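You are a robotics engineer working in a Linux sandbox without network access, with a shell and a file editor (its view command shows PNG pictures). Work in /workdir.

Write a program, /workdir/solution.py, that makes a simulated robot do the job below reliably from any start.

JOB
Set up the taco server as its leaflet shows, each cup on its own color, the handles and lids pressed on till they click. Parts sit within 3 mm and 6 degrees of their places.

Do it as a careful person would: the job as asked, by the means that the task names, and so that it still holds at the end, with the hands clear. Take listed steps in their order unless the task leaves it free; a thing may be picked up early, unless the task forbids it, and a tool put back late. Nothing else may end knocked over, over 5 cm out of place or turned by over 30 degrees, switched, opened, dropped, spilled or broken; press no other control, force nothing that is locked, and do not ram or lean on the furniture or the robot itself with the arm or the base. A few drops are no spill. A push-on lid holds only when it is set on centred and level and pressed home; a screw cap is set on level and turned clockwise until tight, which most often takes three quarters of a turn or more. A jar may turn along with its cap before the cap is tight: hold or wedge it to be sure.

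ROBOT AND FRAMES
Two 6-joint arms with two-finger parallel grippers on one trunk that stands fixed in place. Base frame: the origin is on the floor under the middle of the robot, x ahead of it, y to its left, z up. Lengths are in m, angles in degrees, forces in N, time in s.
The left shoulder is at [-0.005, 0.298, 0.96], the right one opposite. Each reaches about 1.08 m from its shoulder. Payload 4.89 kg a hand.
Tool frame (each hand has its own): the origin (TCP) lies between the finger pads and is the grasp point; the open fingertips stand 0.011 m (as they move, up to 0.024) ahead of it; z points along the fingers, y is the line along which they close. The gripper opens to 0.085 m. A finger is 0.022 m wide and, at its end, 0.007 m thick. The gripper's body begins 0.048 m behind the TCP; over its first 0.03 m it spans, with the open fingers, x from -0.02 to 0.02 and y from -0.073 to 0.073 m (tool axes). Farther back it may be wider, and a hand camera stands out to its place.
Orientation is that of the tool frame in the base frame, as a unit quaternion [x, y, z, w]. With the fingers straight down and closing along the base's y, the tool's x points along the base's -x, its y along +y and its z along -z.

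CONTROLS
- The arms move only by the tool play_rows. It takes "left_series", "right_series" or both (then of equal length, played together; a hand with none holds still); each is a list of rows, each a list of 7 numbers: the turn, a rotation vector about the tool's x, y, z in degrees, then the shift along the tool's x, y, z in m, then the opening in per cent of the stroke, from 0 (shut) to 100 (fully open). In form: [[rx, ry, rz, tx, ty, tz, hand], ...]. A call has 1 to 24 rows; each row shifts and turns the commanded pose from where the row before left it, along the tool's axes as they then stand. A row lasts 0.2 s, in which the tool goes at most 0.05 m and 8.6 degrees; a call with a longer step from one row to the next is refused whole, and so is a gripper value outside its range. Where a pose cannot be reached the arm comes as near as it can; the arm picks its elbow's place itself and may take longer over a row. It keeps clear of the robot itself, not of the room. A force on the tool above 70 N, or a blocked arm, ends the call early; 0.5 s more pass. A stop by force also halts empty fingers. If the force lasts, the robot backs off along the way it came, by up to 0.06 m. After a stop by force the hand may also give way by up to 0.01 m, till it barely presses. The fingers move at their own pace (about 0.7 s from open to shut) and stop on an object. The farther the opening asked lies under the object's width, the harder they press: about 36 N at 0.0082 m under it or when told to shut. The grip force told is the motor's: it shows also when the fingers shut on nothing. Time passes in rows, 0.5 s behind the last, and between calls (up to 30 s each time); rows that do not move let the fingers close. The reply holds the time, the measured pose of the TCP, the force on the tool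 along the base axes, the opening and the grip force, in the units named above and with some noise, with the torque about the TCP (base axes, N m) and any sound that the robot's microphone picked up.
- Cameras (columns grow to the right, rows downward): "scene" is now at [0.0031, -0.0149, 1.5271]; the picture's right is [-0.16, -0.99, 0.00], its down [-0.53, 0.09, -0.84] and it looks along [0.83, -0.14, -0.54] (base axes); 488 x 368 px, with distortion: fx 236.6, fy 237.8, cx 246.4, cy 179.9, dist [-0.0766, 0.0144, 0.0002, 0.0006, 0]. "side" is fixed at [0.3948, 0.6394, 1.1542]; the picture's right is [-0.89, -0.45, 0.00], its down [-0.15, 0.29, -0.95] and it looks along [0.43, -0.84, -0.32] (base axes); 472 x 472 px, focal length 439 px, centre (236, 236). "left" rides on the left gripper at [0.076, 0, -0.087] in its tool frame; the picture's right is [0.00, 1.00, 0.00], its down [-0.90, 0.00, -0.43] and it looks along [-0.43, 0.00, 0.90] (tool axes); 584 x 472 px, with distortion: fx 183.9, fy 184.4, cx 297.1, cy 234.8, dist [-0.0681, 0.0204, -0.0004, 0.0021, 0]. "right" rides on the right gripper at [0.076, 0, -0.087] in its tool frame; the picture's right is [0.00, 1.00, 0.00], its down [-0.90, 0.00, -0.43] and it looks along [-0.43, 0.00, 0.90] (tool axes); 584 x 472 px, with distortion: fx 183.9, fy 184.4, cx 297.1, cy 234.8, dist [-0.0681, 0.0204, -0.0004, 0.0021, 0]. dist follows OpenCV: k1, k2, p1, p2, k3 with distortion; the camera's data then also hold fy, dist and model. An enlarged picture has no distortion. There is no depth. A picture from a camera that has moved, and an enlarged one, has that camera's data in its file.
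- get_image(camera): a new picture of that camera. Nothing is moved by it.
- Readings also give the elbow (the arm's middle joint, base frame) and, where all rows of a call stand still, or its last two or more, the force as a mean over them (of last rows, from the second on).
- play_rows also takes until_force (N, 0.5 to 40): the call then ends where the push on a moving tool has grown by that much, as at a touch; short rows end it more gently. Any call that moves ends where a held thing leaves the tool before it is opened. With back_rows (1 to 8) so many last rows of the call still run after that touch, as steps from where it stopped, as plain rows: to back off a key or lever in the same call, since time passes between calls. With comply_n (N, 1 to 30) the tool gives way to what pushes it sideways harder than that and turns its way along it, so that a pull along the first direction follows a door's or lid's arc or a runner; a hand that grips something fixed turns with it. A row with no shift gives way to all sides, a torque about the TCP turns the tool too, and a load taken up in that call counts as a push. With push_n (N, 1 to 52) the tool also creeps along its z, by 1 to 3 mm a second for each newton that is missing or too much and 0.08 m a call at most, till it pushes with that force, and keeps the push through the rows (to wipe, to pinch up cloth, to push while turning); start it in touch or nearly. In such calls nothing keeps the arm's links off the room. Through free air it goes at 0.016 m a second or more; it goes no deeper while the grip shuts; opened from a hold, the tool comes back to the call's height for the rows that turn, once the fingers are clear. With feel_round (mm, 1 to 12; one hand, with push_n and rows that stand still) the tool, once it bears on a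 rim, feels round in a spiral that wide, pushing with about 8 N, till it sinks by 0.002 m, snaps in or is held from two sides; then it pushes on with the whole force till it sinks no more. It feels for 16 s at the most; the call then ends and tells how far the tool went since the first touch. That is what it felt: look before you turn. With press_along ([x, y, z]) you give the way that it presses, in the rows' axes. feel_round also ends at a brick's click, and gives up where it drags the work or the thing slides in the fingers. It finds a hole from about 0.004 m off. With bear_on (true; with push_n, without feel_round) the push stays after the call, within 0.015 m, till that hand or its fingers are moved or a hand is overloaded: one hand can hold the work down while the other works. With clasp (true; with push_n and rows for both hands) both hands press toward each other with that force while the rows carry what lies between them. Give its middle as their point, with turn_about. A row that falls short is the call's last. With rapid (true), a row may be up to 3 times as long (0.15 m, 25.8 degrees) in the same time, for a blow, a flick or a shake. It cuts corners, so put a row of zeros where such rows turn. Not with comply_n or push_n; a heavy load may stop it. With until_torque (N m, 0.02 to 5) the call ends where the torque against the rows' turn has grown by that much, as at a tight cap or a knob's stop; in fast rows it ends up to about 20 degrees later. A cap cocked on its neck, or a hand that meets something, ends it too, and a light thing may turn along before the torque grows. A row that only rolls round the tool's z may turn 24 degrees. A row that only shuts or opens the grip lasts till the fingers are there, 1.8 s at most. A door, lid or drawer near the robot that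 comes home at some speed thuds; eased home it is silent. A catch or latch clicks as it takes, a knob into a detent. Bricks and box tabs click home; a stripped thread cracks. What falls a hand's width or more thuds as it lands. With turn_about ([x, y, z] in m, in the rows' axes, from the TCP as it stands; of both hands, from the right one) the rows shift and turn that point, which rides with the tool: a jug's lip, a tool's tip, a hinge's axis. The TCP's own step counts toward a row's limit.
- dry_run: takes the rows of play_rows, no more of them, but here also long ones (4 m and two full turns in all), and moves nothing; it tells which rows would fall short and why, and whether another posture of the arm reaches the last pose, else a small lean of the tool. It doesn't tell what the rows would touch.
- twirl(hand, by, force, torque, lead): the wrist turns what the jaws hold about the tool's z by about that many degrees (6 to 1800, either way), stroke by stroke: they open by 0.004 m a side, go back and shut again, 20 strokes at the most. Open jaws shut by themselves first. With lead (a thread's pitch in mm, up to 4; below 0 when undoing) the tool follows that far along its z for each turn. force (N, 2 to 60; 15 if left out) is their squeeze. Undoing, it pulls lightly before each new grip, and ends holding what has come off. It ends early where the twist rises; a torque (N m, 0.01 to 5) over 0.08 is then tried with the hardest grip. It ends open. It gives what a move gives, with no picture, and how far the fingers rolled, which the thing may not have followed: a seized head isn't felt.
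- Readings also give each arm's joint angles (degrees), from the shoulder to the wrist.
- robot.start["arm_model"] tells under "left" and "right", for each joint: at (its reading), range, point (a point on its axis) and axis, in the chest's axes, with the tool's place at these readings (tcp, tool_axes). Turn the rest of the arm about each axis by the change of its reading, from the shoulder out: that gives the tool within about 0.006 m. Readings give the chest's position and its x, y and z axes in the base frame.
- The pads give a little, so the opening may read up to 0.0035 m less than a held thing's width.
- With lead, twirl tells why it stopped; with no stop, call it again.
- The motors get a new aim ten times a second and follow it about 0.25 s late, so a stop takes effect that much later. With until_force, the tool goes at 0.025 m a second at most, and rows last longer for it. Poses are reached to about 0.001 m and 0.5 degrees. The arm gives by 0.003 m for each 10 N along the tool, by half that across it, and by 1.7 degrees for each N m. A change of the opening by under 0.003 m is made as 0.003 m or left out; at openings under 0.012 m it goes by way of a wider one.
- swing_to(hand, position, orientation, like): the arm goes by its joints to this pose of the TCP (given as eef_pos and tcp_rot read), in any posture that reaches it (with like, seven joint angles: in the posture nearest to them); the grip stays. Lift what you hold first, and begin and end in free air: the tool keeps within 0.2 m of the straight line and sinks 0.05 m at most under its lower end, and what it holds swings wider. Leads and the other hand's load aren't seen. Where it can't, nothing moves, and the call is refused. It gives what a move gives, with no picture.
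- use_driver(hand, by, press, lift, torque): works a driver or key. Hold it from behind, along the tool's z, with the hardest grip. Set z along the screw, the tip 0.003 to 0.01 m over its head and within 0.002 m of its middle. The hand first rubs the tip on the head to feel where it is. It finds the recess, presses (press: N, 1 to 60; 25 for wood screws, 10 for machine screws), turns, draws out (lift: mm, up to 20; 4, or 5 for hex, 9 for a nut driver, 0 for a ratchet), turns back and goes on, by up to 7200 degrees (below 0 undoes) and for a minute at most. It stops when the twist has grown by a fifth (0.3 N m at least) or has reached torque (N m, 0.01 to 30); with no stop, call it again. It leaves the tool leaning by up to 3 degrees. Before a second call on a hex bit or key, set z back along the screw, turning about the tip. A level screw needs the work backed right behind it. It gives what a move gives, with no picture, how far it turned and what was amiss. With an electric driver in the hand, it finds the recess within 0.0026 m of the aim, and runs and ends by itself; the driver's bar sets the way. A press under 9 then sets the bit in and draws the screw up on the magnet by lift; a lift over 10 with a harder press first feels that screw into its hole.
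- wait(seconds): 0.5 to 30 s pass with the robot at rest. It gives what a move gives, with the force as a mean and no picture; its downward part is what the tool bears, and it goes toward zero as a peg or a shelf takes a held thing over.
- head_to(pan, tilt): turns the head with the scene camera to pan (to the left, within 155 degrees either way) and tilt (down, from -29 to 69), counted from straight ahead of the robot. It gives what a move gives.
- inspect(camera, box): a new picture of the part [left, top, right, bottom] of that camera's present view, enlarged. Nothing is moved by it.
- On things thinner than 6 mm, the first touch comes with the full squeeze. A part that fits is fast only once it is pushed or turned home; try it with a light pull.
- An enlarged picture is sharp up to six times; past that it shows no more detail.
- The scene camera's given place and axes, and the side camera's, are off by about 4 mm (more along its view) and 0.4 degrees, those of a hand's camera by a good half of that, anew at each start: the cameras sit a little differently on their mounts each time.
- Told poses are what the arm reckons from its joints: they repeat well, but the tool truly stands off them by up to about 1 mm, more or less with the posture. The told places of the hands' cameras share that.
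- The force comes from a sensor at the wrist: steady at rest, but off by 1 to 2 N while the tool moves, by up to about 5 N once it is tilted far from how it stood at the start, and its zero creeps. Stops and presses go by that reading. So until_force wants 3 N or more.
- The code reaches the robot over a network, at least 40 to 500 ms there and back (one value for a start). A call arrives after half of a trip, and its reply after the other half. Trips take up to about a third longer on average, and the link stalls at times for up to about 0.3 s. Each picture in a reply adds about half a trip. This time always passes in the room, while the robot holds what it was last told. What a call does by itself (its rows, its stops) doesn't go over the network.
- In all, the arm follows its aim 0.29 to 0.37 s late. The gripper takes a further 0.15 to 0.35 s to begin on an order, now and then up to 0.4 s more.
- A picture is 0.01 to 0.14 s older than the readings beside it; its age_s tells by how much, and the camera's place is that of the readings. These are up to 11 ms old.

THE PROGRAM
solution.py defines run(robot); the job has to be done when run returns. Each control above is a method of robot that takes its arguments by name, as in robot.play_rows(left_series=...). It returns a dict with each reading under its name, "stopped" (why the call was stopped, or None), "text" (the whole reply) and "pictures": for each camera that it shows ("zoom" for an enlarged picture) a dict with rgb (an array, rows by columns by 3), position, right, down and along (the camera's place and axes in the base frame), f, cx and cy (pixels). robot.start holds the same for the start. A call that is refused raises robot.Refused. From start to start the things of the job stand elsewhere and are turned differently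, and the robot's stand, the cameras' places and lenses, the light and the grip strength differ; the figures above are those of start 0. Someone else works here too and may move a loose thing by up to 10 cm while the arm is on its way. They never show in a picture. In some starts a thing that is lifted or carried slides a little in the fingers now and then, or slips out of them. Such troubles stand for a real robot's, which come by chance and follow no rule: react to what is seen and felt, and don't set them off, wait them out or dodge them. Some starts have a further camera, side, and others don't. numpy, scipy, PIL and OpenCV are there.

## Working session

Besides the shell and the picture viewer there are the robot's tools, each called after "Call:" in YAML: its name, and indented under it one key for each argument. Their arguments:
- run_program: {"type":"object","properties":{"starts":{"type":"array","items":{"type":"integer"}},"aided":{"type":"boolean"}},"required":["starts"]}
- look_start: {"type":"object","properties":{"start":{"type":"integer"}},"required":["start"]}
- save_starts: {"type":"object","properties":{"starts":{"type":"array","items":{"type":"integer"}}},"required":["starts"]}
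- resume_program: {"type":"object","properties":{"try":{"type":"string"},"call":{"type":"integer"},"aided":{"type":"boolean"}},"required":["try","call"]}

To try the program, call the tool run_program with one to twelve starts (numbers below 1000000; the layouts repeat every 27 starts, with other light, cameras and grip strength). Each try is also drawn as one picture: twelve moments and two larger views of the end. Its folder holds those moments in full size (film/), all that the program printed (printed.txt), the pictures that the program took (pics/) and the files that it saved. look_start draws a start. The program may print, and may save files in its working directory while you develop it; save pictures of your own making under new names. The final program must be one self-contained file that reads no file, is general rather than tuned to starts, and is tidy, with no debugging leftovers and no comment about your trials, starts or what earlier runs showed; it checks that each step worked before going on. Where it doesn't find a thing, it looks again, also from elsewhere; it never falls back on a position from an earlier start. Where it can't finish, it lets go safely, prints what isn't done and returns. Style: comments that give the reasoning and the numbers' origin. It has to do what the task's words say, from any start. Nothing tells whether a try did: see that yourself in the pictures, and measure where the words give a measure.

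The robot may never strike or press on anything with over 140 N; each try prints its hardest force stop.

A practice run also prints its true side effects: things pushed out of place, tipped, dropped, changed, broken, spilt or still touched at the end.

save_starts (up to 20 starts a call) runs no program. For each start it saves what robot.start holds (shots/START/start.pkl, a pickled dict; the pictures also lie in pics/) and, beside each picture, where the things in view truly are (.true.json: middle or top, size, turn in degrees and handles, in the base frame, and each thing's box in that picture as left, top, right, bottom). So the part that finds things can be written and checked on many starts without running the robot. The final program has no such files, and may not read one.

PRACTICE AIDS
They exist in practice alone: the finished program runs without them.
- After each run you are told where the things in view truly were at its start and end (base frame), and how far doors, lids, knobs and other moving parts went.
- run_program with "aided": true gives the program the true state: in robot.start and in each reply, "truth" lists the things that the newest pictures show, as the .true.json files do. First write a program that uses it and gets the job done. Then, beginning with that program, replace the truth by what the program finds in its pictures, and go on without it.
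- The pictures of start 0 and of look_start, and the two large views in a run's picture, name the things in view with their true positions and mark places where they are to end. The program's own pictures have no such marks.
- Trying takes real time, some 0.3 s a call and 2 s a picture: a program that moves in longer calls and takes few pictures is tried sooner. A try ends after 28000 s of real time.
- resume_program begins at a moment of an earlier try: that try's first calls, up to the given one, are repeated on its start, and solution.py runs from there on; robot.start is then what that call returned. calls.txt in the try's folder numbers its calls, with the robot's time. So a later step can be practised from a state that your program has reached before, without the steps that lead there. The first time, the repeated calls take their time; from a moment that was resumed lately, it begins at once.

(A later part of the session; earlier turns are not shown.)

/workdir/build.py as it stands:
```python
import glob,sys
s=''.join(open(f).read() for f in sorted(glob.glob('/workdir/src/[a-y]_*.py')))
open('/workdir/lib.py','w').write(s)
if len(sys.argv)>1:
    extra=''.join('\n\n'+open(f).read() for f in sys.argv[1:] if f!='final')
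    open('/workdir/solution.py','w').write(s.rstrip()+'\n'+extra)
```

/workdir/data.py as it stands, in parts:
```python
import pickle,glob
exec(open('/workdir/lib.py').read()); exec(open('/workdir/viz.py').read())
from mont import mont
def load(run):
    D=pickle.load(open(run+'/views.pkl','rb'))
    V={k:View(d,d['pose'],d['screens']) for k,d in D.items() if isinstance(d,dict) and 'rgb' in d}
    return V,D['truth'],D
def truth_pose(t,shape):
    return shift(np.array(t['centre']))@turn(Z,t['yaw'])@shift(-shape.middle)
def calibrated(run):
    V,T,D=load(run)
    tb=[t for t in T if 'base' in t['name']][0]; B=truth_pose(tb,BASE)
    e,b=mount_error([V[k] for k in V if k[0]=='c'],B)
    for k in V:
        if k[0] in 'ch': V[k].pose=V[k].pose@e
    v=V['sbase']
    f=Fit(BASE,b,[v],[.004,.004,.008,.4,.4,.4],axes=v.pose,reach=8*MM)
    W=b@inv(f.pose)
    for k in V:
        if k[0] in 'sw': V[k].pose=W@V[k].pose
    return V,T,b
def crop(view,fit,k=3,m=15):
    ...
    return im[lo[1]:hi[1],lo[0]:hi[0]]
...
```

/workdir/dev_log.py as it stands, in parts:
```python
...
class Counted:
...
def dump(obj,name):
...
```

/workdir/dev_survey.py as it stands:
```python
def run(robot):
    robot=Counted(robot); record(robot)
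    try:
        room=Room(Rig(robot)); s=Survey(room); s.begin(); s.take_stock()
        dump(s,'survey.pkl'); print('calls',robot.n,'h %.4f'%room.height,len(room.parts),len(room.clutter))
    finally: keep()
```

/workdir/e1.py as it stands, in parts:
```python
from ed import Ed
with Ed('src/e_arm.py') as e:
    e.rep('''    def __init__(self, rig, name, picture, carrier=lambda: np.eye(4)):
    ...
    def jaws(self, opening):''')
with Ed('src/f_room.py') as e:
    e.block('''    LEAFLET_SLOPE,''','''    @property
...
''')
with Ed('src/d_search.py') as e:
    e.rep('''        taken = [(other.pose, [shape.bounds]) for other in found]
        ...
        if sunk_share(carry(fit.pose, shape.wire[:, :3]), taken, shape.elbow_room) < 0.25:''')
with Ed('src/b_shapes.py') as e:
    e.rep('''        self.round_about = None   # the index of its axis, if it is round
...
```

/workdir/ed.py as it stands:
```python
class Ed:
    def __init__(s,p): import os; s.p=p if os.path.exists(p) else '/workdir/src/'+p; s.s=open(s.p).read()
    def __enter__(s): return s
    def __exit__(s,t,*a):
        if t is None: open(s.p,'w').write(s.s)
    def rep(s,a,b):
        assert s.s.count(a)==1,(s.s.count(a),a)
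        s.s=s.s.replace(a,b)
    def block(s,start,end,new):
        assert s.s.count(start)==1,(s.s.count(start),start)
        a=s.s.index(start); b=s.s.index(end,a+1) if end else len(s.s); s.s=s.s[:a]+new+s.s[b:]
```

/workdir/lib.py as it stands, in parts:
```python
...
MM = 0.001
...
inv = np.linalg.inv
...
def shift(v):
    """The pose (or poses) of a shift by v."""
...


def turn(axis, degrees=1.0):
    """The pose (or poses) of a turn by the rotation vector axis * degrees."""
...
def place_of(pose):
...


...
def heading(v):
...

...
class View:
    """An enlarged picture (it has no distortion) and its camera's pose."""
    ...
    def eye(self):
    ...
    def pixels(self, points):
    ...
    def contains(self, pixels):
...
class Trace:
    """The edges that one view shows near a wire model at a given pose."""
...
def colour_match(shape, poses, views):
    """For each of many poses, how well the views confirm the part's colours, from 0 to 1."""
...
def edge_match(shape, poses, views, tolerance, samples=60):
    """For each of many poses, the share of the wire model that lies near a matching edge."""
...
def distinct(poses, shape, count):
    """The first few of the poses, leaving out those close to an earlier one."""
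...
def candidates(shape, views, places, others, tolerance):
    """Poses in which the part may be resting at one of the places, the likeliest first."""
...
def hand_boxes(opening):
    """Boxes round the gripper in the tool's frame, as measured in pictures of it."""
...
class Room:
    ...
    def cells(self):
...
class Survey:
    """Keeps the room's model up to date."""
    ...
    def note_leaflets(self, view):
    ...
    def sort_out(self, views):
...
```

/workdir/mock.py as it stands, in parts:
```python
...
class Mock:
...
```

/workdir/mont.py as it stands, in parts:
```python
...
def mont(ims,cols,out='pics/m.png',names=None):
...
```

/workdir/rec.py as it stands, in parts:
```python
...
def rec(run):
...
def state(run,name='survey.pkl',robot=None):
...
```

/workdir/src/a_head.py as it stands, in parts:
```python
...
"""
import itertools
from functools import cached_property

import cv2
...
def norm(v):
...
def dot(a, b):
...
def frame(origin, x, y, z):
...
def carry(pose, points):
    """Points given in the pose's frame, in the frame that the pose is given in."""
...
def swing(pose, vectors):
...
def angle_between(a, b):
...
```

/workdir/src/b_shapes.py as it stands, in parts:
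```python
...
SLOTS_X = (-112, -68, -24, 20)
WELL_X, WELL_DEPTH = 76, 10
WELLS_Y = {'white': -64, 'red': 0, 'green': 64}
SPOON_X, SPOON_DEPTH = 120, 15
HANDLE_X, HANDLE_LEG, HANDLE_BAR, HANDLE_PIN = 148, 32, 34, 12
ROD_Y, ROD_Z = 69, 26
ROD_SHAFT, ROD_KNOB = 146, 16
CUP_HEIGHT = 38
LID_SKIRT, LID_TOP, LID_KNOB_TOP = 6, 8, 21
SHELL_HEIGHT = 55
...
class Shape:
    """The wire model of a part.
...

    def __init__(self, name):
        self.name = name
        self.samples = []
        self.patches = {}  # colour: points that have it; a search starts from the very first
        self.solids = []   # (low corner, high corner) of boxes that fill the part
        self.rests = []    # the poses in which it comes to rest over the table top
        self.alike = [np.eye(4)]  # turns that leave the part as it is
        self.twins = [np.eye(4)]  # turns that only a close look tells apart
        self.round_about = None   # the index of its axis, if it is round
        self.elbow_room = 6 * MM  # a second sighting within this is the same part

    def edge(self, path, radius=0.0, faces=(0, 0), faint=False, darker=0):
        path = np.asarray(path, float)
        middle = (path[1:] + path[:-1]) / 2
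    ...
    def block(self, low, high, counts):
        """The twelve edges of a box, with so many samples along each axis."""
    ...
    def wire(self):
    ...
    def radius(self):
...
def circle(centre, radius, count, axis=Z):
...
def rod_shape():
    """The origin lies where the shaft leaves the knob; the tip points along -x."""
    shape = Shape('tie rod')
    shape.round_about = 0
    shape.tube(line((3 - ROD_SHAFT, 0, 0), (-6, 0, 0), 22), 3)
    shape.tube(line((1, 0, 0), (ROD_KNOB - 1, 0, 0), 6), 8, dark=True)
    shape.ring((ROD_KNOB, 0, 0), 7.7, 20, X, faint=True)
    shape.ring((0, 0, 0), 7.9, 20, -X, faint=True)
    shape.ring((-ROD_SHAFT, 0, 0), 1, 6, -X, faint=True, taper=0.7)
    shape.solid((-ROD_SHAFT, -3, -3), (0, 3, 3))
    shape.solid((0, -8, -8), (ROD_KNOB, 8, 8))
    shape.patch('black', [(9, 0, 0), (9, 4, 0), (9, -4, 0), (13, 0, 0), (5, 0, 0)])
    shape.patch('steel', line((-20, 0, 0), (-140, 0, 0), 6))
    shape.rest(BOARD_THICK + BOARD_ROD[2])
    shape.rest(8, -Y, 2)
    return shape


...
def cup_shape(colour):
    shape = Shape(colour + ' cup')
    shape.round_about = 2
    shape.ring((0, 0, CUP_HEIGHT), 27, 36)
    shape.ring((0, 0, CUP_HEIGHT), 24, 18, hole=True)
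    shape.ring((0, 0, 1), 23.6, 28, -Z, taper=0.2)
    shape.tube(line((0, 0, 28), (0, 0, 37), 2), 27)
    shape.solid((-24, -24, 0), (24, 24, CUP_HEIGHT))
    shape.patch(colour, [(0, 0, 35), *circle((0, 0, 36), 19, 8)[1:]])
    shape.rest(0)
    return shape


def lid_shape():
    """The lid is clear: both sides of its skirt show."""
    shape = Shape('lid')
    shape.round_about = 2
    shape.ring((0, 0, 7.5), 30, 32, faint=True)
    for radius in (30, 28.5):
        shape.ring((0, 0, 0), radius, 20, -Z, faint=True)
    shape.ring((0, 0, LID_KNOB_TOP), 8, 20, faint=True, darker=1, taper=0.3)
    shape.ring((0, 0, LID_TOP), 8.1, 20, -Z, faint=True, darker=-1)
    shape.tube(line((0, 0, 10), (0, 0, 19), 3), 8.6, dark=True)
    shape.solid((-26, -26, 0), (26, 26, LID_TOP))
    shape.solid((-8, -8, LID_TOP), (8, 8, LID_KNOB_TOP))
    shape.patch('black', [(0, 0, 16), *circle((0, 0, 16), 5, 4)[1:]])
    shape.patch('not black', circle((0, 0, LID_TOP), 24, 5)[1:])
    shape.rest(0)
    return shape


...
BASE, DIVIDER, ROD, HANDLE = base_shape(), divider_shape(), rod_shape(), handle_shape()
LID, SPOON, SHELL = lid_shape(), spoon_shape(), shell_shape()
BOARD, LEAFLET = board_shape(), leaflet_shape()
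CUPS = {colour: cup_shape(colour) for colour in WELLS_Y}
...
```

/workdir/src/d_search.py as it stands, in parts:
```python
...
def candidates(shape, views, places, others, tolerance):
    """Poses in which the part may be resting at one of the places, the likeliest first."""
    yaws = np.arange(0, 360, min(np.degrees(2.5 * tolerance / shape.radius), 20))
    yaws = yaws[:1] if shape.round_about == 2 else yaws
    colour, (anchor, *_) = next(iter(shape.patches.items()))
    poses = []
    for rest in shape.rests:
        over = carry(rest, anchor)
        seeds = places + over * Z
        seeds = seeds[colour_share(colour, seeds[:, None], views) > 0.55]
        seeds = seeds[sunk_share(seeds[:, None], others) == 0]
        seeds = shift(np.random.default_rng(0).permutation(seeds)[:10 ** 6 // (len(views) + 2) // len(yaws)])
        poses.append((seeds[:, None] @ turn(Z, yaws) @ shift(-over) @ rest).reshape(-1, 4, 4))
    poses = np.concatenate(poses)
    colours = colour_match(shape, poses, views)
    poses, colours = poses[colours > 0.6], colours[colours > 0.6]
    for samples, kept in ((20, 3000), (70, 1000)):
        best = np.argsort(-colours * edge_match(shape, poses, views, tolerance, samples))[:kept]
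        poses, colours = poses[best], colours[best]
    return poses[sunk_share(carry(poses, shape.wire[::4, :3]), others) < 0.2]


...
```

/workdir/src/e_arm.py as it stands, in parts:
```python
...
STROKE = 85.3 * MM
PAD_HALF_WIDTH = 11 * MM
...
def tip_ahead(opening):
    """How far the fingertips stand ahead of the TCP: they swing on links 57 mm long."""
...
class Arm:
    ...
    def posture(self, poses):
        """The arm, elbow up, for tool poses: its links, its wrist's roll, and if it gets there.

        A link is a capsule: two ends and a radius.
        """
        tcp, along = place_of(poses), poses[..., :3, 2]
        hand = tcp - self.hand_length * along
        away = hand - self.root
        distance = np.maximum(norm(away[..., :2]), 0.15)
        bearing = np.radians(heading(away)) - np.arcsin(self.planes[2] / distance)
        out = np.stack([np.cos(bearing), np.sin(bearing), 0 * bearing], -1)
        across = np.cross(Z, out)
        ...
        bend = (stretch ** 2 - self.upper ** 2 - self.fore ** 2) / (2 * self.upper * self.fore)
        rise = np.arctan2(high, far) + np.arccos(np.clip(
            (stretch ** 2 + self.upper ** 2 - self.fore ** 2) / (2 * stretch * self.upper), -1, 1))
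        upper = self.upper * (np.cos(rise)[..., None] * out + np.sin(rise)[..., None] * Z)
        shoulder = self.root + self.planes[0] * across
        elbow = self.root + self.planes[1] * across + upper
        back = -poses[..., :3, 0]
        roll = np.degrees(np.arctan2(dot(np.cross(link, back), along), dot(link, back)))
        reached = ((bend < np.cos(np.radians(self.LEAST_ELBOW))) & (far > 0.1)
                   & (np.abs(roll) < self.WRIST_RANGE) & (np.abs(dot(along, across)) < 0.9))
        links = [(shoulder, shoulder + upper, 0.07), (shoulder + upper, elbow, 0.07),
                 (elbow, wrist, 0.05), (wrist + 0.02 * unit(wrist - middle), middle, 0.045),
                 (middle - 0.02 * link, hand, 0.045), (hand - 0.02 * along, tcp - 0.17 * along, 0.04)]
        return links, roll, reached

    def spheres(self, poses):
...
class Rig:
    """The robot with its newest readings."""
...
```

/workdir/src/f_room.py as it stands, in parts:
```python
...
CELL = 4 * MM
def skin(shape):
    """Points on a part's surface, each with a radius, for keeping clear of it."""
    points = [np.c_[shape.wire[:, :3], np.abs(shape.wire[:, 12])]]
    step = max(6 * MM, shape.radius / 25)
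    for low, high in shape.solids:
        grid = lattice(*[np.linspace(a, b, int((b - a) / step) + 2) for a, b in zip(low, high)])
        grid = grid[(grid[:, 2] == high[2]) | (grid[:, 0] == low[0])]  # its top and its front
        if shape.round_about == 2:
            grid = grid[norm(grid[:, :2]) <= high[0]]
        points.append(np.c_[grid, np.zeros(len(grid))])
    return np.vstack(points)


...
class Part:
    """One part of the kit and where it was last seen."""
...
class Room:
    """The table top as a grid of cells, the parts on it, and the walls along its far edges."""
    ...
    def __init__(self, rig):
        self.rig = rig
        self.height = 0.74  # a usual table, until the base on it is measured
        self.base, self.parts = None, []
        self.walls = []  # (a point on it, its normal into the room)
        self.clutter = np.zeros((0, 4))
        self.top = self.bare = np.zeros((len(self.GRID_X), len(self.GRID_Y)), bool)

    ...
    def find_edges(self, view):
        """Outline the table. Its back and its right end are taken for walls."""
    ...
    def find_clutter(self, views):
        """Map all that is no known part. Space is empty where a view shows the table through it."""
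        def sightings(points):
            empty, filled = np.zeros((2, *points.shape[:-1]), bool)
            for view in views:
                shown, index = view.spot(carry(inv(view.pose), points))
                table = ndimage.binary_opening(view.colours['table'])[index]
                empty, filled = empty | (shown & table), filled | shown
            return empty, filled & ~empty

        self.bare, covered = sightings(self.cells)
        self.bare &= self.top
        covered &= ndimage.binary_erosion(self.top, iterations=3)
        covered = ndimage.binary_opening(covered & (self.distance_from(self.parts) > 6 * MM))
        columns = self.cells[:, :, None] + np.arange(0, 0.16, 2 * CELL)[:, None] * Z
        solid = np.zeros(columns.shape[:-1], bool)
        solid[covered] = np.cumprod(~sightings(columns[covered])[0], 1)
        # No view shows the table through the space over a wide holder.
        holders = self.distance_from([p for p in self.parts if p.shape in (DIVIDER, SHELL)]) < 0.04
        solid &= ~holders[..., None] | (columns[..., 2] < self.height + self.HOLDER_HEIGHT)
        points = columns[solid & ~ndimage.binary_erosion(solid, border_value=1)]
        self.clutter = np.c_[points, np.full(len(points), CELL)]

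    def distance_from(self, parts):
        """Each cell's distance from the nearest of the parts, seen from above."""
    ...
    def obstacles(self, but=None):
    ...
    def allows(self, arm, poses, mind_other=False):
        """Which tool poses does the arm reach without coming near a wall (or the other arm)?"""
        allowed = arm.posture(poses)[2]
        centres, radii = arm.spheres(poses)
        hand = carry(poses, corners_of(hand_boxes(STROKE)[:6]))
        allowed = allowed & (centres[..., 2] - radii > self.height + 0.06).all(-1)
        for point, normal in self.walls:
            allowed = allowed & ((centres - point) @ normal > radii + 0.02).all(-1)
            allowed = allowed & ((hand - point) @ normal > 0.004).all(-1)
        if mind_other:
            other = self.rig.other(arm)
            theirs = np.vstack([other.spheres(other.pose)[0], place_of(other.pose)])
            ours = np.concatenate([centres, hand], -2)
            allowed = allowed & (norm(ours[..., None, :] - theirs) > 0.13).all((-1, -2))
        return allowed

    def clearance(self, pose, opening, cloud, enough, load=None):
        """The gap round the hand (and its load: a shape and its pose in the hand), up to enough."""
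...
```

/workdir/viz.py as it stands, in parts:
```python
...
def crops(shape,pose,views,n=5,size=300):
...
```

View /workdir/pics/m.png

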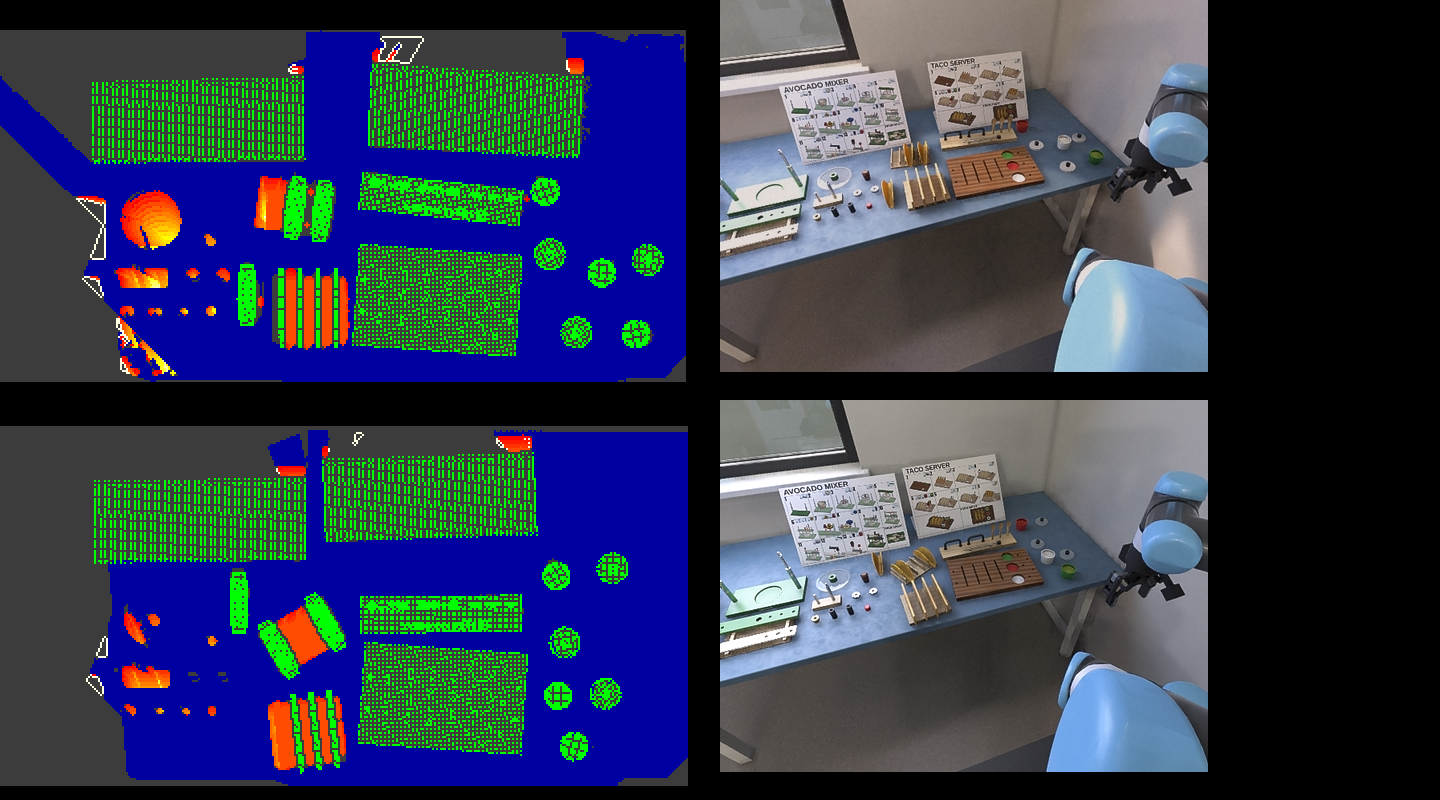

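```bash
cd /workdir && cat > t22.py <<'E'
from rec import *
import time
NM={'divider':'div','shell':'shell','spoon':'spoon','red cup':'salsa','green cup':'guac','white cup':'sour','tie rod':'rod','handle':'handle'}
def prepare(r):
    s=state(r); V,F=rec(r); views=[V[k] for k in sorted(V) if k<=42][-16:]
    return s,views,[t for t in views[0].truth]
if __name__=='__main__':
  for r in sys.argv[1:]:
    s,views,T=prepare(r); find0=find; t=time.time()
    def find(shape,views,places,count,*a):
        F=find0(shape,views,places,count,*a)
        print('%-9s %-12s'%(shape.name,r),np.array([f.score for f in F[:count]]),'|',np.array([f.score for f in F[count:count+2]]))
        return F
    s.sort_out(views); find=find0; dump(s,f'runs/{r}/survey.pkl')
E
python3 t22.py 014_start6; cat > t23.py <<'E'
from t22 import *
s,views,T=prepare('014_start6'); room=s.room
others=[(p.pose,p.shape.solids) for p in room.parts if p.shape in (BASE,LEAFLET,BOARD)]
for v in views: v.block(others)
C=candidates(DIVIDER,views,room.cells[room.top],others,3*MM); print(len(C))
D=distinct(C,DIVIDER,16); print(np.c_[place_of(D)*100,heading(D[:,:3,0]),colour_match(DIVIDER,D,views),edge_match(DIVIDER,D,views,3*MM)])
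P=shift([.667,-.001,.754])@turn(Z,-83); print(colour_match(DIVIDER,P[None],views),edge_match(DIVIDER,P[None],views,3*MM))
mont(crops(DIVIDER,P,views),5)
E
python3 t23.py
```

```text
616
[[ 68.4  -10.4   75.4  -88.3    0.96   0.74]
 [ 66.   -11.2   75.4  -83.08   1.     0.69]
 [ 68.    -7.6   75.4  -83.08   0.96   0.69]
 [ 69.6   -3.6   75.4   94.05   0.94   0.7 ]
 [ 67.6   -3.2   75.4  -88.3    0.97   0.66]
 [ 67.6   -8.8   75.4  -72.63   0.89   0.65]
 [ 65.2   -7.2   75.4  -83.08   1.     0.58]
 [ 66.8   -1.6   75.4  -98.75   0.93   0.63]
 [ 67.6   -8.8   75.4  -98.75   0.96   0.6 ]
 [ 75.6   -2.8   75.4  -88.3    0.91   0.63]
 [ 67.6   -6.4   75.4  -88.3    0.94   0.6 ]
 [ 63.2  -11.6   75.4  -83.08   0.96   0.57]
 [ 72.    -6.8   75.4   94.05   0.91   0.6 ]
 [ 66.8   -1.6   75.4  109.72   0.96   0.56]
 [ 70.   -10.8   75.4  -83.08   0.85   0.65]
 [ 76.8   -2.4   75.4   99.27   0.91   0.59]]
[1.] [0.91]
```

View /workdir/pics/m.png

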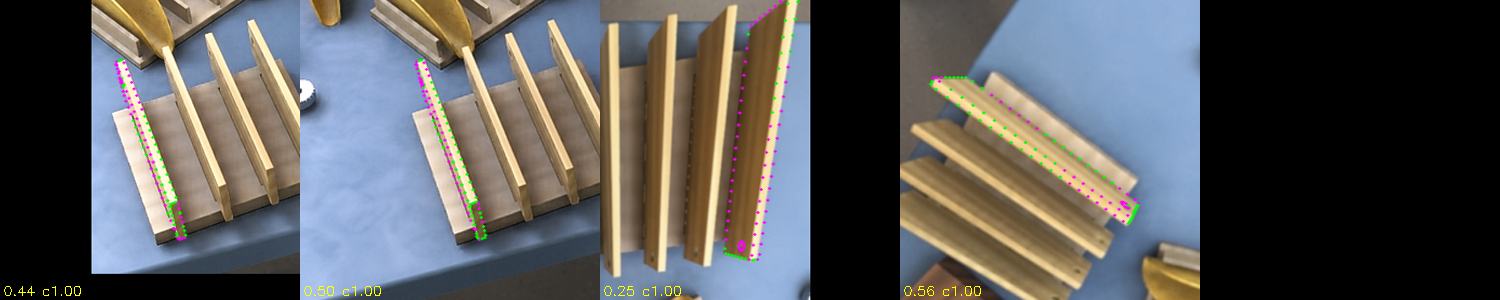

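```bash
cd /workdir && python3 - <<'E'
from ed import Ed
with Ed('d_search.py') as e:
    e.rep('''    yaws = np.arange(0, 360, min(np.degrees(2.5 * tolerance / shape.radius), 20))
''','''    yaws = np.arange(0, 360 / len(shape.alike) / len(shape.twins) if len(shape.rests) == 1 else 360,
                     min(np.degrees(2.5 * tolerance / shape.radius), 20))
''')
    e.rep("[:10 ** 6 // (len(views) + 2) // len(yaws)])","[:250000 // len(yaws)])")
with Ed('t22.py') as e:
    e.rep("s.sort_out(views); find=find0;","import rec as R_; R_.find=find; s.sort_out(views); R_.find=find=find0; print('time',time.time()-t);")
E
python3 build.py dev_log.py dev_survey.py; python3 t22.py 014_start6
```

```text
board     014_start6   [0.55] | []
divider   014_start6   [0.74 0.7  0.67 0.66] | []
shell     014_start6   [0.77 0.69 0.68] | []
spoon     014_start6   [1.23 1.22 1.15] | [0.4  0.39]
white cup 014_start6   [0.85] | [0.22 0.16]
red cup   014_start6   [0.56] | []
green cup 014_start6   [0.61] | []
tie rod   014_start6   [0.62] | [0.23 0.  ]
handle    014_start6   [1.16 1.08] | [0.28 0.03]
lid       014_start6   [0.77 0.77 0.72] | []
time 42.81979537010193
```

```bash
cd /workdir && python3 - <<'E'
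from ed import Ed
with Ed('a_head.py') as e:
    e.rep("import itertools\n","import itertools\nfrom collections import namedtuple\n")
with Ed('e_arm.py') as e:
    e.rep('''its links, its wrist's roll, and if it gets there.

        A link is a capsule: two ends and a radius.''','''its links, its wrist's roll, and its strain.

        A link is a capsule: two ends and a radius. The strain grows toward the
        joints' limits and is infinite where the arm does not get there.''')
    e.rep('''        reached = ((bend < np.cos(np.radians(self.LEAST_ELBOW))) & (far > 0.1)
                   & (np.abs(roll) < self.WRIST_RANGE) & (np.abs(dot(along, across)) < 0.9))
''','''        to_spare = np.minimum(np.degrees(np.arccos(np.clip(bend, -1, 1))) - self.LEAST_ELBOW,
                              self.WRIST_RANGE - np.abs(roll))
        reached = (to_spare > 0) & (far > 0.1) & (np.abs(dot(along, across)) < 0.9)
''')
    e.rep("        return links, roll, reached\n","        return links, roll, np.where(reached, np.maximum(25 - to_spare, 0) ** 2 / 15, np.inf)\n")
with Ed('f_room.py') as e:
    e.rep("allowed = arm.posture(poses)[2]","allowed = np.isfinite(arm.posture(poses)[2])")
E
cat > src/h_grips.py <<'E'
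# --------------------------------------------------------------------------
# Ways to hold the parts, and the choice among them
# --------------------------------------------------------------------------

# The tool's pose in the part's frame, the part's width there, and how much it is to be avoided.
Grip = namedtuple('Grip', 'pose width cost')
# One arm takes a part with one grip and brings it to the goal, a pose of the part.
Transfer = namedtuple('Transfer', 'arm grip goal cost')
STAND_OFF = 0.05  # the hand comes and goes along its fingers, from this far off
LIFT = 0.025      # enough to draw any part out of its holder
TILTS = (0, 15, -15, 30, -30, 45, -45)


def pinches(point, across, inward, width, bite, tilts=TILTS, cost=0):
    """Grips that close along across on a point, and reach past it by bite along inward (mm).

    The hand may tilt about the line of closing; the point then lies toward the pads' corner.
    """
    for tilt, spin in itertools.product(tilts, (1, -1)):
        along = swing(turn(across, tilt), inward)
        to_corner = -np.sign(tilt) * np.cross(across, along)
        aside = min(abs(tilt) / 45, 1) * max(PAD_HALF_WIDTH - 0.7 * bite * MM, 0)
        behind = (bite * MM - (PAD_HALF_WIDTH - aside) * (to_corner @ inward)) / (along @ inward)
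        tcp = np.multiply(point, MM) - aside * to_corner + (behind - tip_ahead(width * MM)) * along
        yield Grip(frame(tcp, spin * np.cross(across, along), spin * across, along),
                   width * MM, cost + abs(tilt) ** 2 / 50)


def handle_grips():
    bar = (0, 0, HANDLE_BAR)
    for roll in TILTS:
        across, _, up = turn(Y, roll)[:3, :3].T
        yield from pinches(bar, across, -up, 9.8, 9, cost=roll ** 2 / 50)
    # A lying handle is taken aslant by its legs, so that a quarter turn stands it up.
    # A grip straight from above only serves to lay it down where there is more room.
    for flip in HANDLE.alike:
        down = -(HANDLE.rests[-1] @ flip)[2, :3]
        to_pins = np.sign(down[0])
        yield from pinches((0, 0, 17), Y, down, 73.8, 4.8, to_pins * np.array([50, 57]))
        yield from pinches(bar, np.cross(down, Y), down, 9.8, 3.7, cost=60)
        for y in (-HANDLE_LEG, HANDLE_LEG):
            yield from pinches((0, y, 16), Y, down, 9.8, 4.8, to_pins * np.array([50, 57]), 40)
            yield from pinches((0, y, -6), Y, down, 7.6, 4.8, -to_pins * np.array([45]), 80)


def spoon_grips():
    yield from pinches((0, 0, 93), Y, -Z, 4.4, 24, TILTS[:5])
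    for across in swing(turn(Z, np.arange(0, 360, 30)), X):
        yield from pinches((0, 0, 45), across, np.cross(across, Z), 8, 3.2, [45, 55], 30)


def round_grips(shape, grips):
    """The grips from all round a round part."""
    grips = list(grips)
    return [grip._replace(pose=spin @ grip.pose) for spin in shape.alike for grip in grips]


GRIPS = {
    DIVIDER: list(pinches((0, 0, 42), X, -Z, 6, 18)),
    # Two dividers' worth of shaft stays free ahead of the fingers.
    ROD: round_grips(ROD, pinches((-52, 0, 0), Y, -Z, 6, 4.5)),
    HANDLE: list(handle_grips()),
    LID: round_grips(LID, pinches((0, 0, LID_KNOB_TOP), Y, -Z, 17.5, 11, (*TILTS, 55, -55))),
    SPOON: list(spoon_grips()),
    # Between two other shells there is room for the pads, but not for their carriers.
    SHELL: [grip for bite, cost in ((11, 0), (6.5, 25))
            for grip in pinches((0, 0, SHELL_HEIGHT), X, -Z, 34.3, bite, cost=cost)],
    **{cup: round_grips(cup, pinches((0, 0, CUP_HEIGHT), Y, -Z, 54, 16, (*TILTS, 55, -55)))
       for cup in CUPS.values()},
}


class Planner:
    """Chooses the arm and the grip that bring a part to its goal."""

    # The gap left on either side of the part as the fingers pass it, and what a tight one costs.
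    GAPS = ((6 * MM, 0), (4 * MM, 8), (2 * MM, 20))

    def __init__(self, room, part):
        self.room, self.part = room, part
        self.cloud = room.obstacles(but=part)

    def opening(self, tool, width):
        """The widest opening with which the hand comes and goes there, and its cost."""
        cloud = self.cloud[norm(self.cloud[:, :3] - place_of(tool)) < 0.25]

        def clear(back, opening):
            gap = 0.7 * MM + 0.05 * back
            return self.room.clearance(tool @ shift(-back * Z), opening, cloud, gap) >= gap

        for gap, cost in self.GAPS if clear(0, width) else ():
            opening = min(width + 2 * gap, STROKE)
            if all(clear(back, opening) for back in np.linspace(0, STAND_OFF, 4)):
                return opening, cost
        return None, np.inf

    def strain(self, arm, tools, outward):
        """The arm's strain on its way to the tool poses and off along outward."""
        stops = np.array([tools, tools @ shift(-STAND_OFF * Z), shift(outward) @ tools])
        return np.where(self.room.allows(arm, stops), arm.posture(stops)[2], np.inf).max(0)

    def direct(self, start, goal, outward=LIFT * Z):
        """The best transfer from one pose to another, which is entered against outward."""
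        grips, goals = GRIPS[self.part.shape], goal @ np.array(self.part.shape.alike)
        poses = np.array([grip.pose for grip in grips])
        takes, leaves = start @ poses, goals @ poses[:, None]
        # The right arm has all of the base in easy reach, and its camera is trued up already.
        costs = np.array([
            (self.strain(arm, takes, LIFT * Z) + [grip.cost for grip in grips])[:, None]
            + self.strain(arm, leaves, outward) + 40 * (arm.side == 'left')
            + 0.02 * (np.abs(arm.posture(takes)[1])[:, None] + np.abs(arm.posture(leaves)[1]))
            for arm in self.room.rig.arms])
        costs += 40 * (2 + takes[:, None, 2, 2] + leaves[..., 2, 2])  # upright is best
        best, tightness = Transfer(None, None, None, np.inf), {}
        for a, g, k in zip(*np.unravel_index(np.argsort(costs, axis=None)[:1500], costs.shape)):
            if costs[a, g, k] >= best.cost:
                break
            if g not in tightness:
                tightness[g] = self.opening(takes[g], grips[g].width)[1]
            cost = costs[a, g, k] + tightness[g]
            if cost < best.cost:
                cost += self.opening(leaves[g, k], grips[g].width)[1]
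            if cost < best.cost:
                best = Transfer(self.room.rig.arms[a], grips[g], goals[k], cost)
        return best if best.arm else None

    def free_poses(self):
        """Poses in which the part can rest on bare table, the roomiest first."""
        room, shape = self.room, self.part.shape
        others = [part for part in room.parts if part is not self.part]
        space = np.minimum(ndimage.distance_transform_edt(room.bare) * CELL, room.distance_from(others))
        rest = shape.rests[-1]
        rest = shift(-carry(rest, shape.middle) * (1, 1, 0)) @ rest
        space[norm(room.cells - room.rig.arms[0].root) > 0.95] = 0
        while space.max() > 0.9 * shape.radius:
            spot = room.cells.reshape(-1, 3)[np.argmax(space)]
            yield from shift(spot) @ turn(Z, np.arange(0, 360, 30)) @ rest
            space[norm(room.cells - spot) < 0.05] = 0

    def transfer(self, goal, outward):
        """The transfer to the goal or, failing that, to a place where the part can be taken anew."""
        direct = self.direct(self.part.pose, goal, outward)
        if direct:
            return direct
        found = []
        for pose in self.free_poses():
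            second = self.direct(pose, goal, outward)
            first = second and self.direct(self.part.pose, pose)
            if first:
                found.append(first._replace(cost=first.cost + second.cost))
            if len(found) > 5:
                break
        return min(found, key=lambda transfer: transfer.cost, default=None)


E
cat > src/i_seats.py <<'E'
# --------------------------------------------------------------------------
# The places on the base
# --------------------------------------------------------------------------

class Seat:
    """A part's place in the base's frame. The part goes into it by depth, against outward."""

    def __init__(self, shape, place, depth, outward=Z, short=0):
        self.shape, self.pose = shape, shift(np.multiply(place, MM))
        self.depth, self.outward = depth * MM, outward
        self.short = short * MM  # the hand lets go this far before the end
        self.part = None


def seats_in_order():
    """All places, step by step as on the leaflet."""
    bays = np.convolve(SLOTS_X, (0.5, 0.5), 'valid')
    lid_height = CUP_HEIGHT - WELL_DEPTH - LID_SKIRT
    return [
        [Seat(DIVIDER, (x, 0, 0), 10) for x in SLOTS_X[::-1]],
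        [Seat(ROD, (SLOTS_X[-1] + 3, ROD_Y, ROD_Z), ROD_SHAFT, X, short=68)],
        [Seat(HANDLE, (x, 0, 0), HANDLE_PIN) for x in (-HANDLE_X, HANDLE_X)],
        [Seat(CUPS[colour], (WELL_X, y, -WELL_DEPTH), WELL_DEPTH) for colour, y in WELLS_Y.items()],
        [Seat(LID, (WELL_X, y, lid_height), LID_SKIRT) for y in WELLS_Y.values()],
        [Seat(SPOON, (SPOON_X, y, -SPOON_DEPTH), SPOON_DEPTH) for y in WELLS_Y.values()],
        # The middle shell comes last, so that only one has to go in beside others.
        [Seat(SHELL, (x, 0, 0), 30) for x in bays[[0, 2, 1]]],
    ]


E
python3 - <<'E'
from ed import Ed
with Ed('b_shapes.py') as e:
    e.rep('''    def __init__(self, name):
        self.name = name
''','''    def __init__(self, name, round_about=None):
        self.name = name
        self.round_about = round_about  # the index of its axis, if it is round
''')
    e.rep('''        self.round_about = None   # the index of its axis, if it is round
''','')
    e.rep('''is the same part
''','''is the same part
        if round_about is not None:
            self.alike = turn(np.eye(3)[round_about], np.arange(0, 360, 15))
''')
    e.rep("Shape('tie rod')\n    shape.round_about = 0\n","Shape('tie rod', round_about=0)\n")
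    e.rep("Shape(colour + ' cup')\n    shape.round_about = 2\n","Shape(colour + ' cup', round_about=2)\n")
    e.rep("Shape('lid')\n    shape.round_about = 2\n","Shape('lid', round_about=2)\n")
with Ed('d_search.py') as e:
    e.rep("    yaws = yaws[:1] if shape.round_about == 2 else yaws\n","    yaws = yaws[:1] if shape.round_about == 2 else yaws\n")
E
python3 build.py
cat > t24.py <<'E'
# make survey.pkl for the old data runs
from rec import *
import data, mock
for run in sys.argv[1:]:
    n=int(run.split('start')[1]); V,T,b=data.calibrated('runs/'+run)
    V={k:View(dict(rgb=v.rgb,f=v.f,cx=v.centre[0]+.5,cy=v.centre[1]+.5),v.pose,v.screens) for k,v in V.items()}
    room=Room(Rig(Counted(mock.Mock(n)))); room.height=b[2,3]-.02; room.find_edges(V['wide'])
    room.base=Part(BASE,b); s=Survey(room); s.note_leaflets(V['wide'])
    s.sort_out([V[k] for k in V if k[0] in 'sh' and k!='sbase']); print(run,len(room.parts)); dump(s,f'runs/{run}/survey.pkl')
E
(python3 t24.py 010_start0 013_start{1,2,7} & python3 t24.py 013_start{9,11,13,17}; wait)
cat > t25.py <<'E'
from rec import *
import time,mock
def desc(t,pose):
    a,b=pose@t.grip.pose,t.goal@t.grip.pose
    return '%s%d(w%.0f t%.0f/%.0f)'%(t.arm.side[0],t.cost,t.grip.width*1e3,angle_between(a[:3,2],-Z),angle_between(b[:3,2],-Z))
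for r in sys.argv[1:]:
    s=state(r); room=s.room; B=room.base.pose; out=[]; t0=time.time()
    for step in seats_in_order():
        out.append('\n  '+step[0].shape.name+':')
        for seat in step:
            part=[p for p in room.parts if p.shape is seat.shape and not p.seated][0]
            goal=B@shift(seat.outward*seat.short)@seat.pose; outw=swing(B,seat.outward)*(seat.depth-seat.short+.008)
            for k in range(2):
                t=Planner(room,part).transfer(goal,outw)
                if t is None: out.append('NONE%s'%place_of(part.pose)); break
                out.append(desc(t,part.pose)); part.pose=t.goal
                if norm(place_of(t.goal)-place_of(goal))<.001: break
                out.append('->%s'%place_of(t.goal))
            part.pose=B@seat.pose; part.seated=True
    print(r,'%.0fs'%(time.time()-t0),*out)
E
(python3 t25.py 010_start0 013_start{1,2,7} 014_start3 >o1.txt 2>&1 & python3 t25.py 013_start{9,11,13,17} 014_start6 >o2.txt 2>&1; wait); cat o1.txt o2.txt
```

```text
010_start0 23
013_start1 23
013_start2 23
013_start7 23
013_start9 23
013_start11 23
013_start13 23
013_start17 23
Still running in the background as job /tmp/bash_jobs.1000/979bdb9ef4a1 (pid 3233).
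```

```bash
cd /workdir && kill -- -$(cat /tmp/bash_jobs.1000/979bdb9ef4a1/pid); cat o1.txt o2.txt; timeout 100 python3 -m cProfile -s cumtime t25.py 014_start3 2>&1 | head -40
```

```text
(no output)
```

```bash
cd /workdir && cat > t26.py <<'E'
from rec import *
import time
s=state('014_start3'); room=s.room; B=room.base.pose
for step in seats_in_order():
    for seat in step:
        part=[p for p in room.parts if p.shape is seat.shape and not p.seated][0]
        goal=B@shift(seat.outward*seat.short)@seat.pose; outw=swing(B,seat.outward)*(seat.depth-seat.short+.008)
        t0=time.time(); t=Planner(room,part).direct(part.pose,goal,outw); print(part.shape.name,t and t.cost,'%.1f'%(time.time()-t0),flush=True)
        part.pose=B@seat.pose; part.seated=True
E
timeout 200 python3 t26.py
```

```text
divider 0.3475277071867415 0.0
divider 0.4686951264694595 0.0
divider 0.42851911503678813 0.0
divider 0.6515132074293931 0.0
tie rod 3.592819422330753 0.2
handle 9.202183868512893 0.0
handle 9.073227802886311 0.0
white cup 0.13450041411325583 0.2
red cup 6.007082031025825 0.2
green cup 8.020742153196338 0.3
lid None 1.9
lid None 2.2
lid None 2.3
spoon 5.789736640044087 0.0
spoon 4.6934011243364555 0.0
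spoon 8.270256436501434 0.0
shell None 0.0
shell 7.708322435769251 0.0
shell None 0.1
```

```bash
cd /workdir && python3 - <<'E'
from ed import Ed
with Ed('f_room.py') as e:
    e.rep('''    points = [np.c_[shape.wire[:, :3], np.abs(shape.wire[:, 12])]]
''','''    radii = np.abs(shape.wire[:, 12])
    points = [np.c_[shape.wire[:, :3], radii][radii < 6 * MM]]
''')
E
python3 build.py; cat > t27.py <<'E'
from rec import *
def why(room,cloud,tool,opening):
    boxes=hand_boxes(opening); local=carry(inv(tool),cloud[:,:3])
    beyond=np.maximum(boxes[:,0]-local[:,None],local[:,None]-boxes[:,1]); d=norm(np.maximum(beyond,0))+np.minimum(beyond.max(-1),0)-cloud[:,3:]
    i,j=np.unravel_index(d.argmin(),d.shape); return 'gap %.1f box %d'%(d[i,j]*1e3,j),local[i]*1e3,cloud[i]*1e3
if __name__=='__main__':
  s=state('014_start3'); room=s.room; B=room.base.pose
  for step in seats_in_order():
    for seat in step:
        part=[p for p in room.parts if p.shape is seat.shape and not p.seated][0]
        if part.shape is SHELL:
            g=GRIPS[SHELL][14]; c=room.obstacles(part); print(place_of(part.pose),why(room,c,part.pose@g.pose,.0383),why(room,c,B@seat.pose@g.pose,.0383))
        part.pose=B@seat.pose; part.seated=True
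E
python3 t27.py
```

```text
[ 0.92 -0.03  0.75] ('gap 1.4 box 1', array([ 25.44,  56.94, -72.84]), array([904.  ,  28.  , 892.44,   4.  ])) ('gap 6.9 box 6', array([ 2.89, 22.  , 29.9 ]), array([ 744.99, -249.38,  802.44,    0.  ]))
[ 0.92 -0.09  0.75] ('gap 32.2 box 6', array([27.2 , 27.01, 55.26]), array([892.  , -56.  , 764.44,   4.  ])) ('gap 6.9 box 6', array([-3.9, 25. , 29.9]), array([ 731.76, -339.66,  802.44,    0.  ]))
[0.75 0.06 0.74] ('gap 18.4 box 11', array([-30.01, -62.94,  -8.63]), array([720.  , 128.  , 820.44,   4.  ])) ('gap 0.6 box 9', array([  2.67, -26.29,  17.4 ]), array([ 745.08, -245.08,  814.94,    0.  ]))
```

```bash
cd /workdir && python3 - <<'E'
from ed import Ed
with Ed('f_room.py') as e:
    e.rep('''        holders = self.distance_from([p for p in self.parts if p.shape in (DIVIDER, SHELL)]) < 0.04
        solid &= ~holders[..., None] |''','''        holders = [part for part in self.parts if part.shape in (BASE, DIVIDER, SHELL)]
        self.low = self.low | (self.distance_from(holders) < 0.1)
        solid &= ~self.low[..., None] |''')
    e.rep("self.top = self.bare = np.zeros","self.top = self.bare = self.low = np.zeros")
with Ed('h_grips.py') as e:
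    e.rep("(2 * MM, 20))","(2.5 * MM, 20), (1.5 * MM, 45))")
    e.rep('''        while space.max() > 0.9 * shape.radius:
            spot = room.cells.reshape(-1, 3)[np.argmax(space)]
            yield from shift(spot) @ turn(Z, np.arange(0, 360, 30)) @ rest
''','''        yaws = np.arange(0, 360, 360 if shape.round_about == 2 else 30)
        for _ in range(12):
            if space.max() < 0.8 * shape.radius:
                return
            spot = room.cells.reshape(-1, 3)[np.argmax(space)]
            yield from shift(spot) @ turn(Z, yaws) @ rest
''')
with Ed('rec.py') as e:
    e.rep("    return s\n","    if not hasattr(s.room,'low'): s.room.low=s.room.top&False\n    return s\n")
E
python3 build.py; (python3 t24.py 010_start0 013_start{1,2,7}; python3 t22.py 014_start3 ) >/dev/null & (python3 t24.py 013_start{9,11,13,17};python3 t22.py 014_start6) > /dev/null; wait
(timeout 200 python3 -u t25.py 010_start0 013_start{1,2,7} 014_start3 >o1.txt 2>&1 & timeout 200 python3 -u t25.py 013_start{9,11,13,17} 014_start6 >o2.txt 2>&1; wait); cat o1.txt o2.txt | tr -d '\n' | sed 's/01[0-9]_start/\n&/g; s/(w[0-9]* t0\/0)//g'
```

```text
010_start0 4s   divider: r0 r0 r0 r0   tie rod: r3   handle: r38(w10 t33/33) l200 ->[0.66 0.26 0.75] r95(w74 t57/37)   white cup: r0 r29(w54 t30/30) r0   lid: r0 r0 r0   spoon: r8 r6 r6   shell: r15(w34 t15/15) r0 r77(w34 t16/15)
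013_start1 4s   divider: r0(w6 t1/0) r0(w6 t1/0) r0(w6 t1/0) r0   tie rod: r3(w6 t1/0)   handle: r9(w10 t15/15) NONE[ 1.   -0.46  0.75]   white cup: r67(w54 t45/45) r98(w54 t45/45) r0   lid: r0 r0 r0   spoon: r3 r3 r3   shell: r32(w34 t30/30) r15(w34 t15/15) r77(w34 t15/15)
013_start2 5s   divider: r0(w6 t1/0) r0 r0(w6 t1/0) r0   tie rod: r3   handle: r1 NONE[ 0.99 -0.26  0.75]   white cup: r0 r0 r8(w54 t15/15)   lid: r0 r29(w18 t30/30) r0   spoon: r3 r3 r3   shell: r16(w34 t15/15) r1 r109(w34 t30/30)
013_start7 4s   divider: r0(w6 t1/0) r0 r0 r40   tie rod: r3   handle: r8(w10 t15/15) NONE[ 1.06 -0.12  0.75]   white cup: r7(w54 t15/15) r0 r0   lid: r8(w18 t15/15) r0 r0   spoon: r22(w4 t15/15) r38(w4 t30/30) r26(w4 t15/15)   shell: r8 r0 r77(w34 t15/15)
014_start3 2s   divider: r0 r0(w6 t1/0) r0 r0(w6 t1/0)   tie rod: r3   handle: r9(w10 t15/15) r9(w10 t15/15)   white cup: r0 r6 r8(w54 t15/15)   lid: r29(w18 t30/30) r0 r0   spoon: r5 r8 r4   shell: r16(w34 t15/15) r7(w34 t15/15) r77(w34 t15/15)
013_start9 6s   divider: r0 r0(w6 t1/0) r0 r1   tie rod: r3   handle: r9(w10 t15/15) NONE[ 0.91 -0.19  0.75]   white cup: r0 r0 r0   lid: r8(w18 t15/15) r29(w18 t30/30) r0   spoon: r45(w4 t15/15) r98(w8 t45/45) ->[ 0.66 -0.57  0.74] r2 r98(w8 t45/45) ->[ 0.66 -0.57  0.74] r2   shell: r9 r34(w34 t30/30) r77(w34 t15/15)
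013_start11 6s   divider: r0 r0(w6 t1/0) r0 r0   tie rod: r3   handle: r3 NONE[ 0.96 -0.24  0.75]   white cup: r64(w54 t45/45) r7(w54 t15/15) r0   lid: r7(w18 t15/15) r0 r0   spoon: r10 r7 r6   shell: r8 NONE[0.97 0.01 0.74] r77(w34 t15/15)
013_start13 2s   divider: r16 r12 r6(w6 t1/0) r0(w6 t1/0)   tie rod: r3   handle: r9(w10 t15/15) r8(w10 t15/15)   white cup: r0 r7(w54 t15/15) r1   lid: r7(w18 t15/15) r0 r7(w18 t15/15)   spoon: r6 r6 r6   shell: r15(w34 t15/15) r7(w34 t15/15) r88(w34 t15/15)
013_start17 8s   divider: r0 r0 r0 r6   tie rod: r3   handle: NONE[ 1.02 -0.11  0.75] NONE[ 1.03 -0.41  0.75]   white cup: r7(w54 t15/15) r0 r0   lid: r28(w18 t30/30) r0 r28(w18 t30/30)   spoon: r6 r7 r6   shell: r8 r14(w34 t1/0) r77(w34 t15/15)
014_start6 2s   divider: r0(w6 t1/0) r0(w6 t1/0) r0(w6 t1/0) r0(w6 t1/0)   tie rod: r3   handle: r3 r1   white cup: r0 r7(w54 t15/15) r0   lid: r18(w18 t15/15) r0 r0   spoon: r3 r3 r3   shell: r5 r1 r105(w34 t30/30)
```

```bash
cd /workdir && cat > t28.py <<'E'
from rec import *
import data
ims=[];names=[]
for r in ['010_start0']+['013_start%d'%k for k in (1,2,7,9,11,13,17)]:
    s=state(r); V,T,b=data.calibrated('runs/'+r)
    for p in s.room.parts:
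        if p.shape is HANDLE and p.pose[2,3]<s.room.height+.015:
            c=p.middle
            for kind in 'sh':
                vs=[V[k] for k in V if k[0]==kind and k!='sbase' and V[k].contains(V[k].pixels(c))]
                v=min(vs,key=lambda v:norm(v.pixels(c)-v.size/2)); k=280/(.17*v.f/norm(v.eye-c)); q=v.pixels(c)
                M=np.array([[k,0,140-k*q[0]],[0,k,140-k*q[1]]]); im=cv2.warpAffine(v.rgb.astype(np.uint8),M,(280,280),flags=cv2.INTER_CUBIC)
                for w in Trace(HANDLE,p.pose,v,.001).pixels@M[:,:2].T+M[:,2]: cv2.circle(im,(int(w[0]*16),int(w[1]*16)),10,(0,255,0),-1,cv2.LINE_AA,4)
                ims.append(im); names.append(r[9:]+' z%.0f'%((p.pose[2,3]-s.room.height)*1e3))
mont(ims,6,names=names)
E
python3 t28.py
```

```text
(no output)
```

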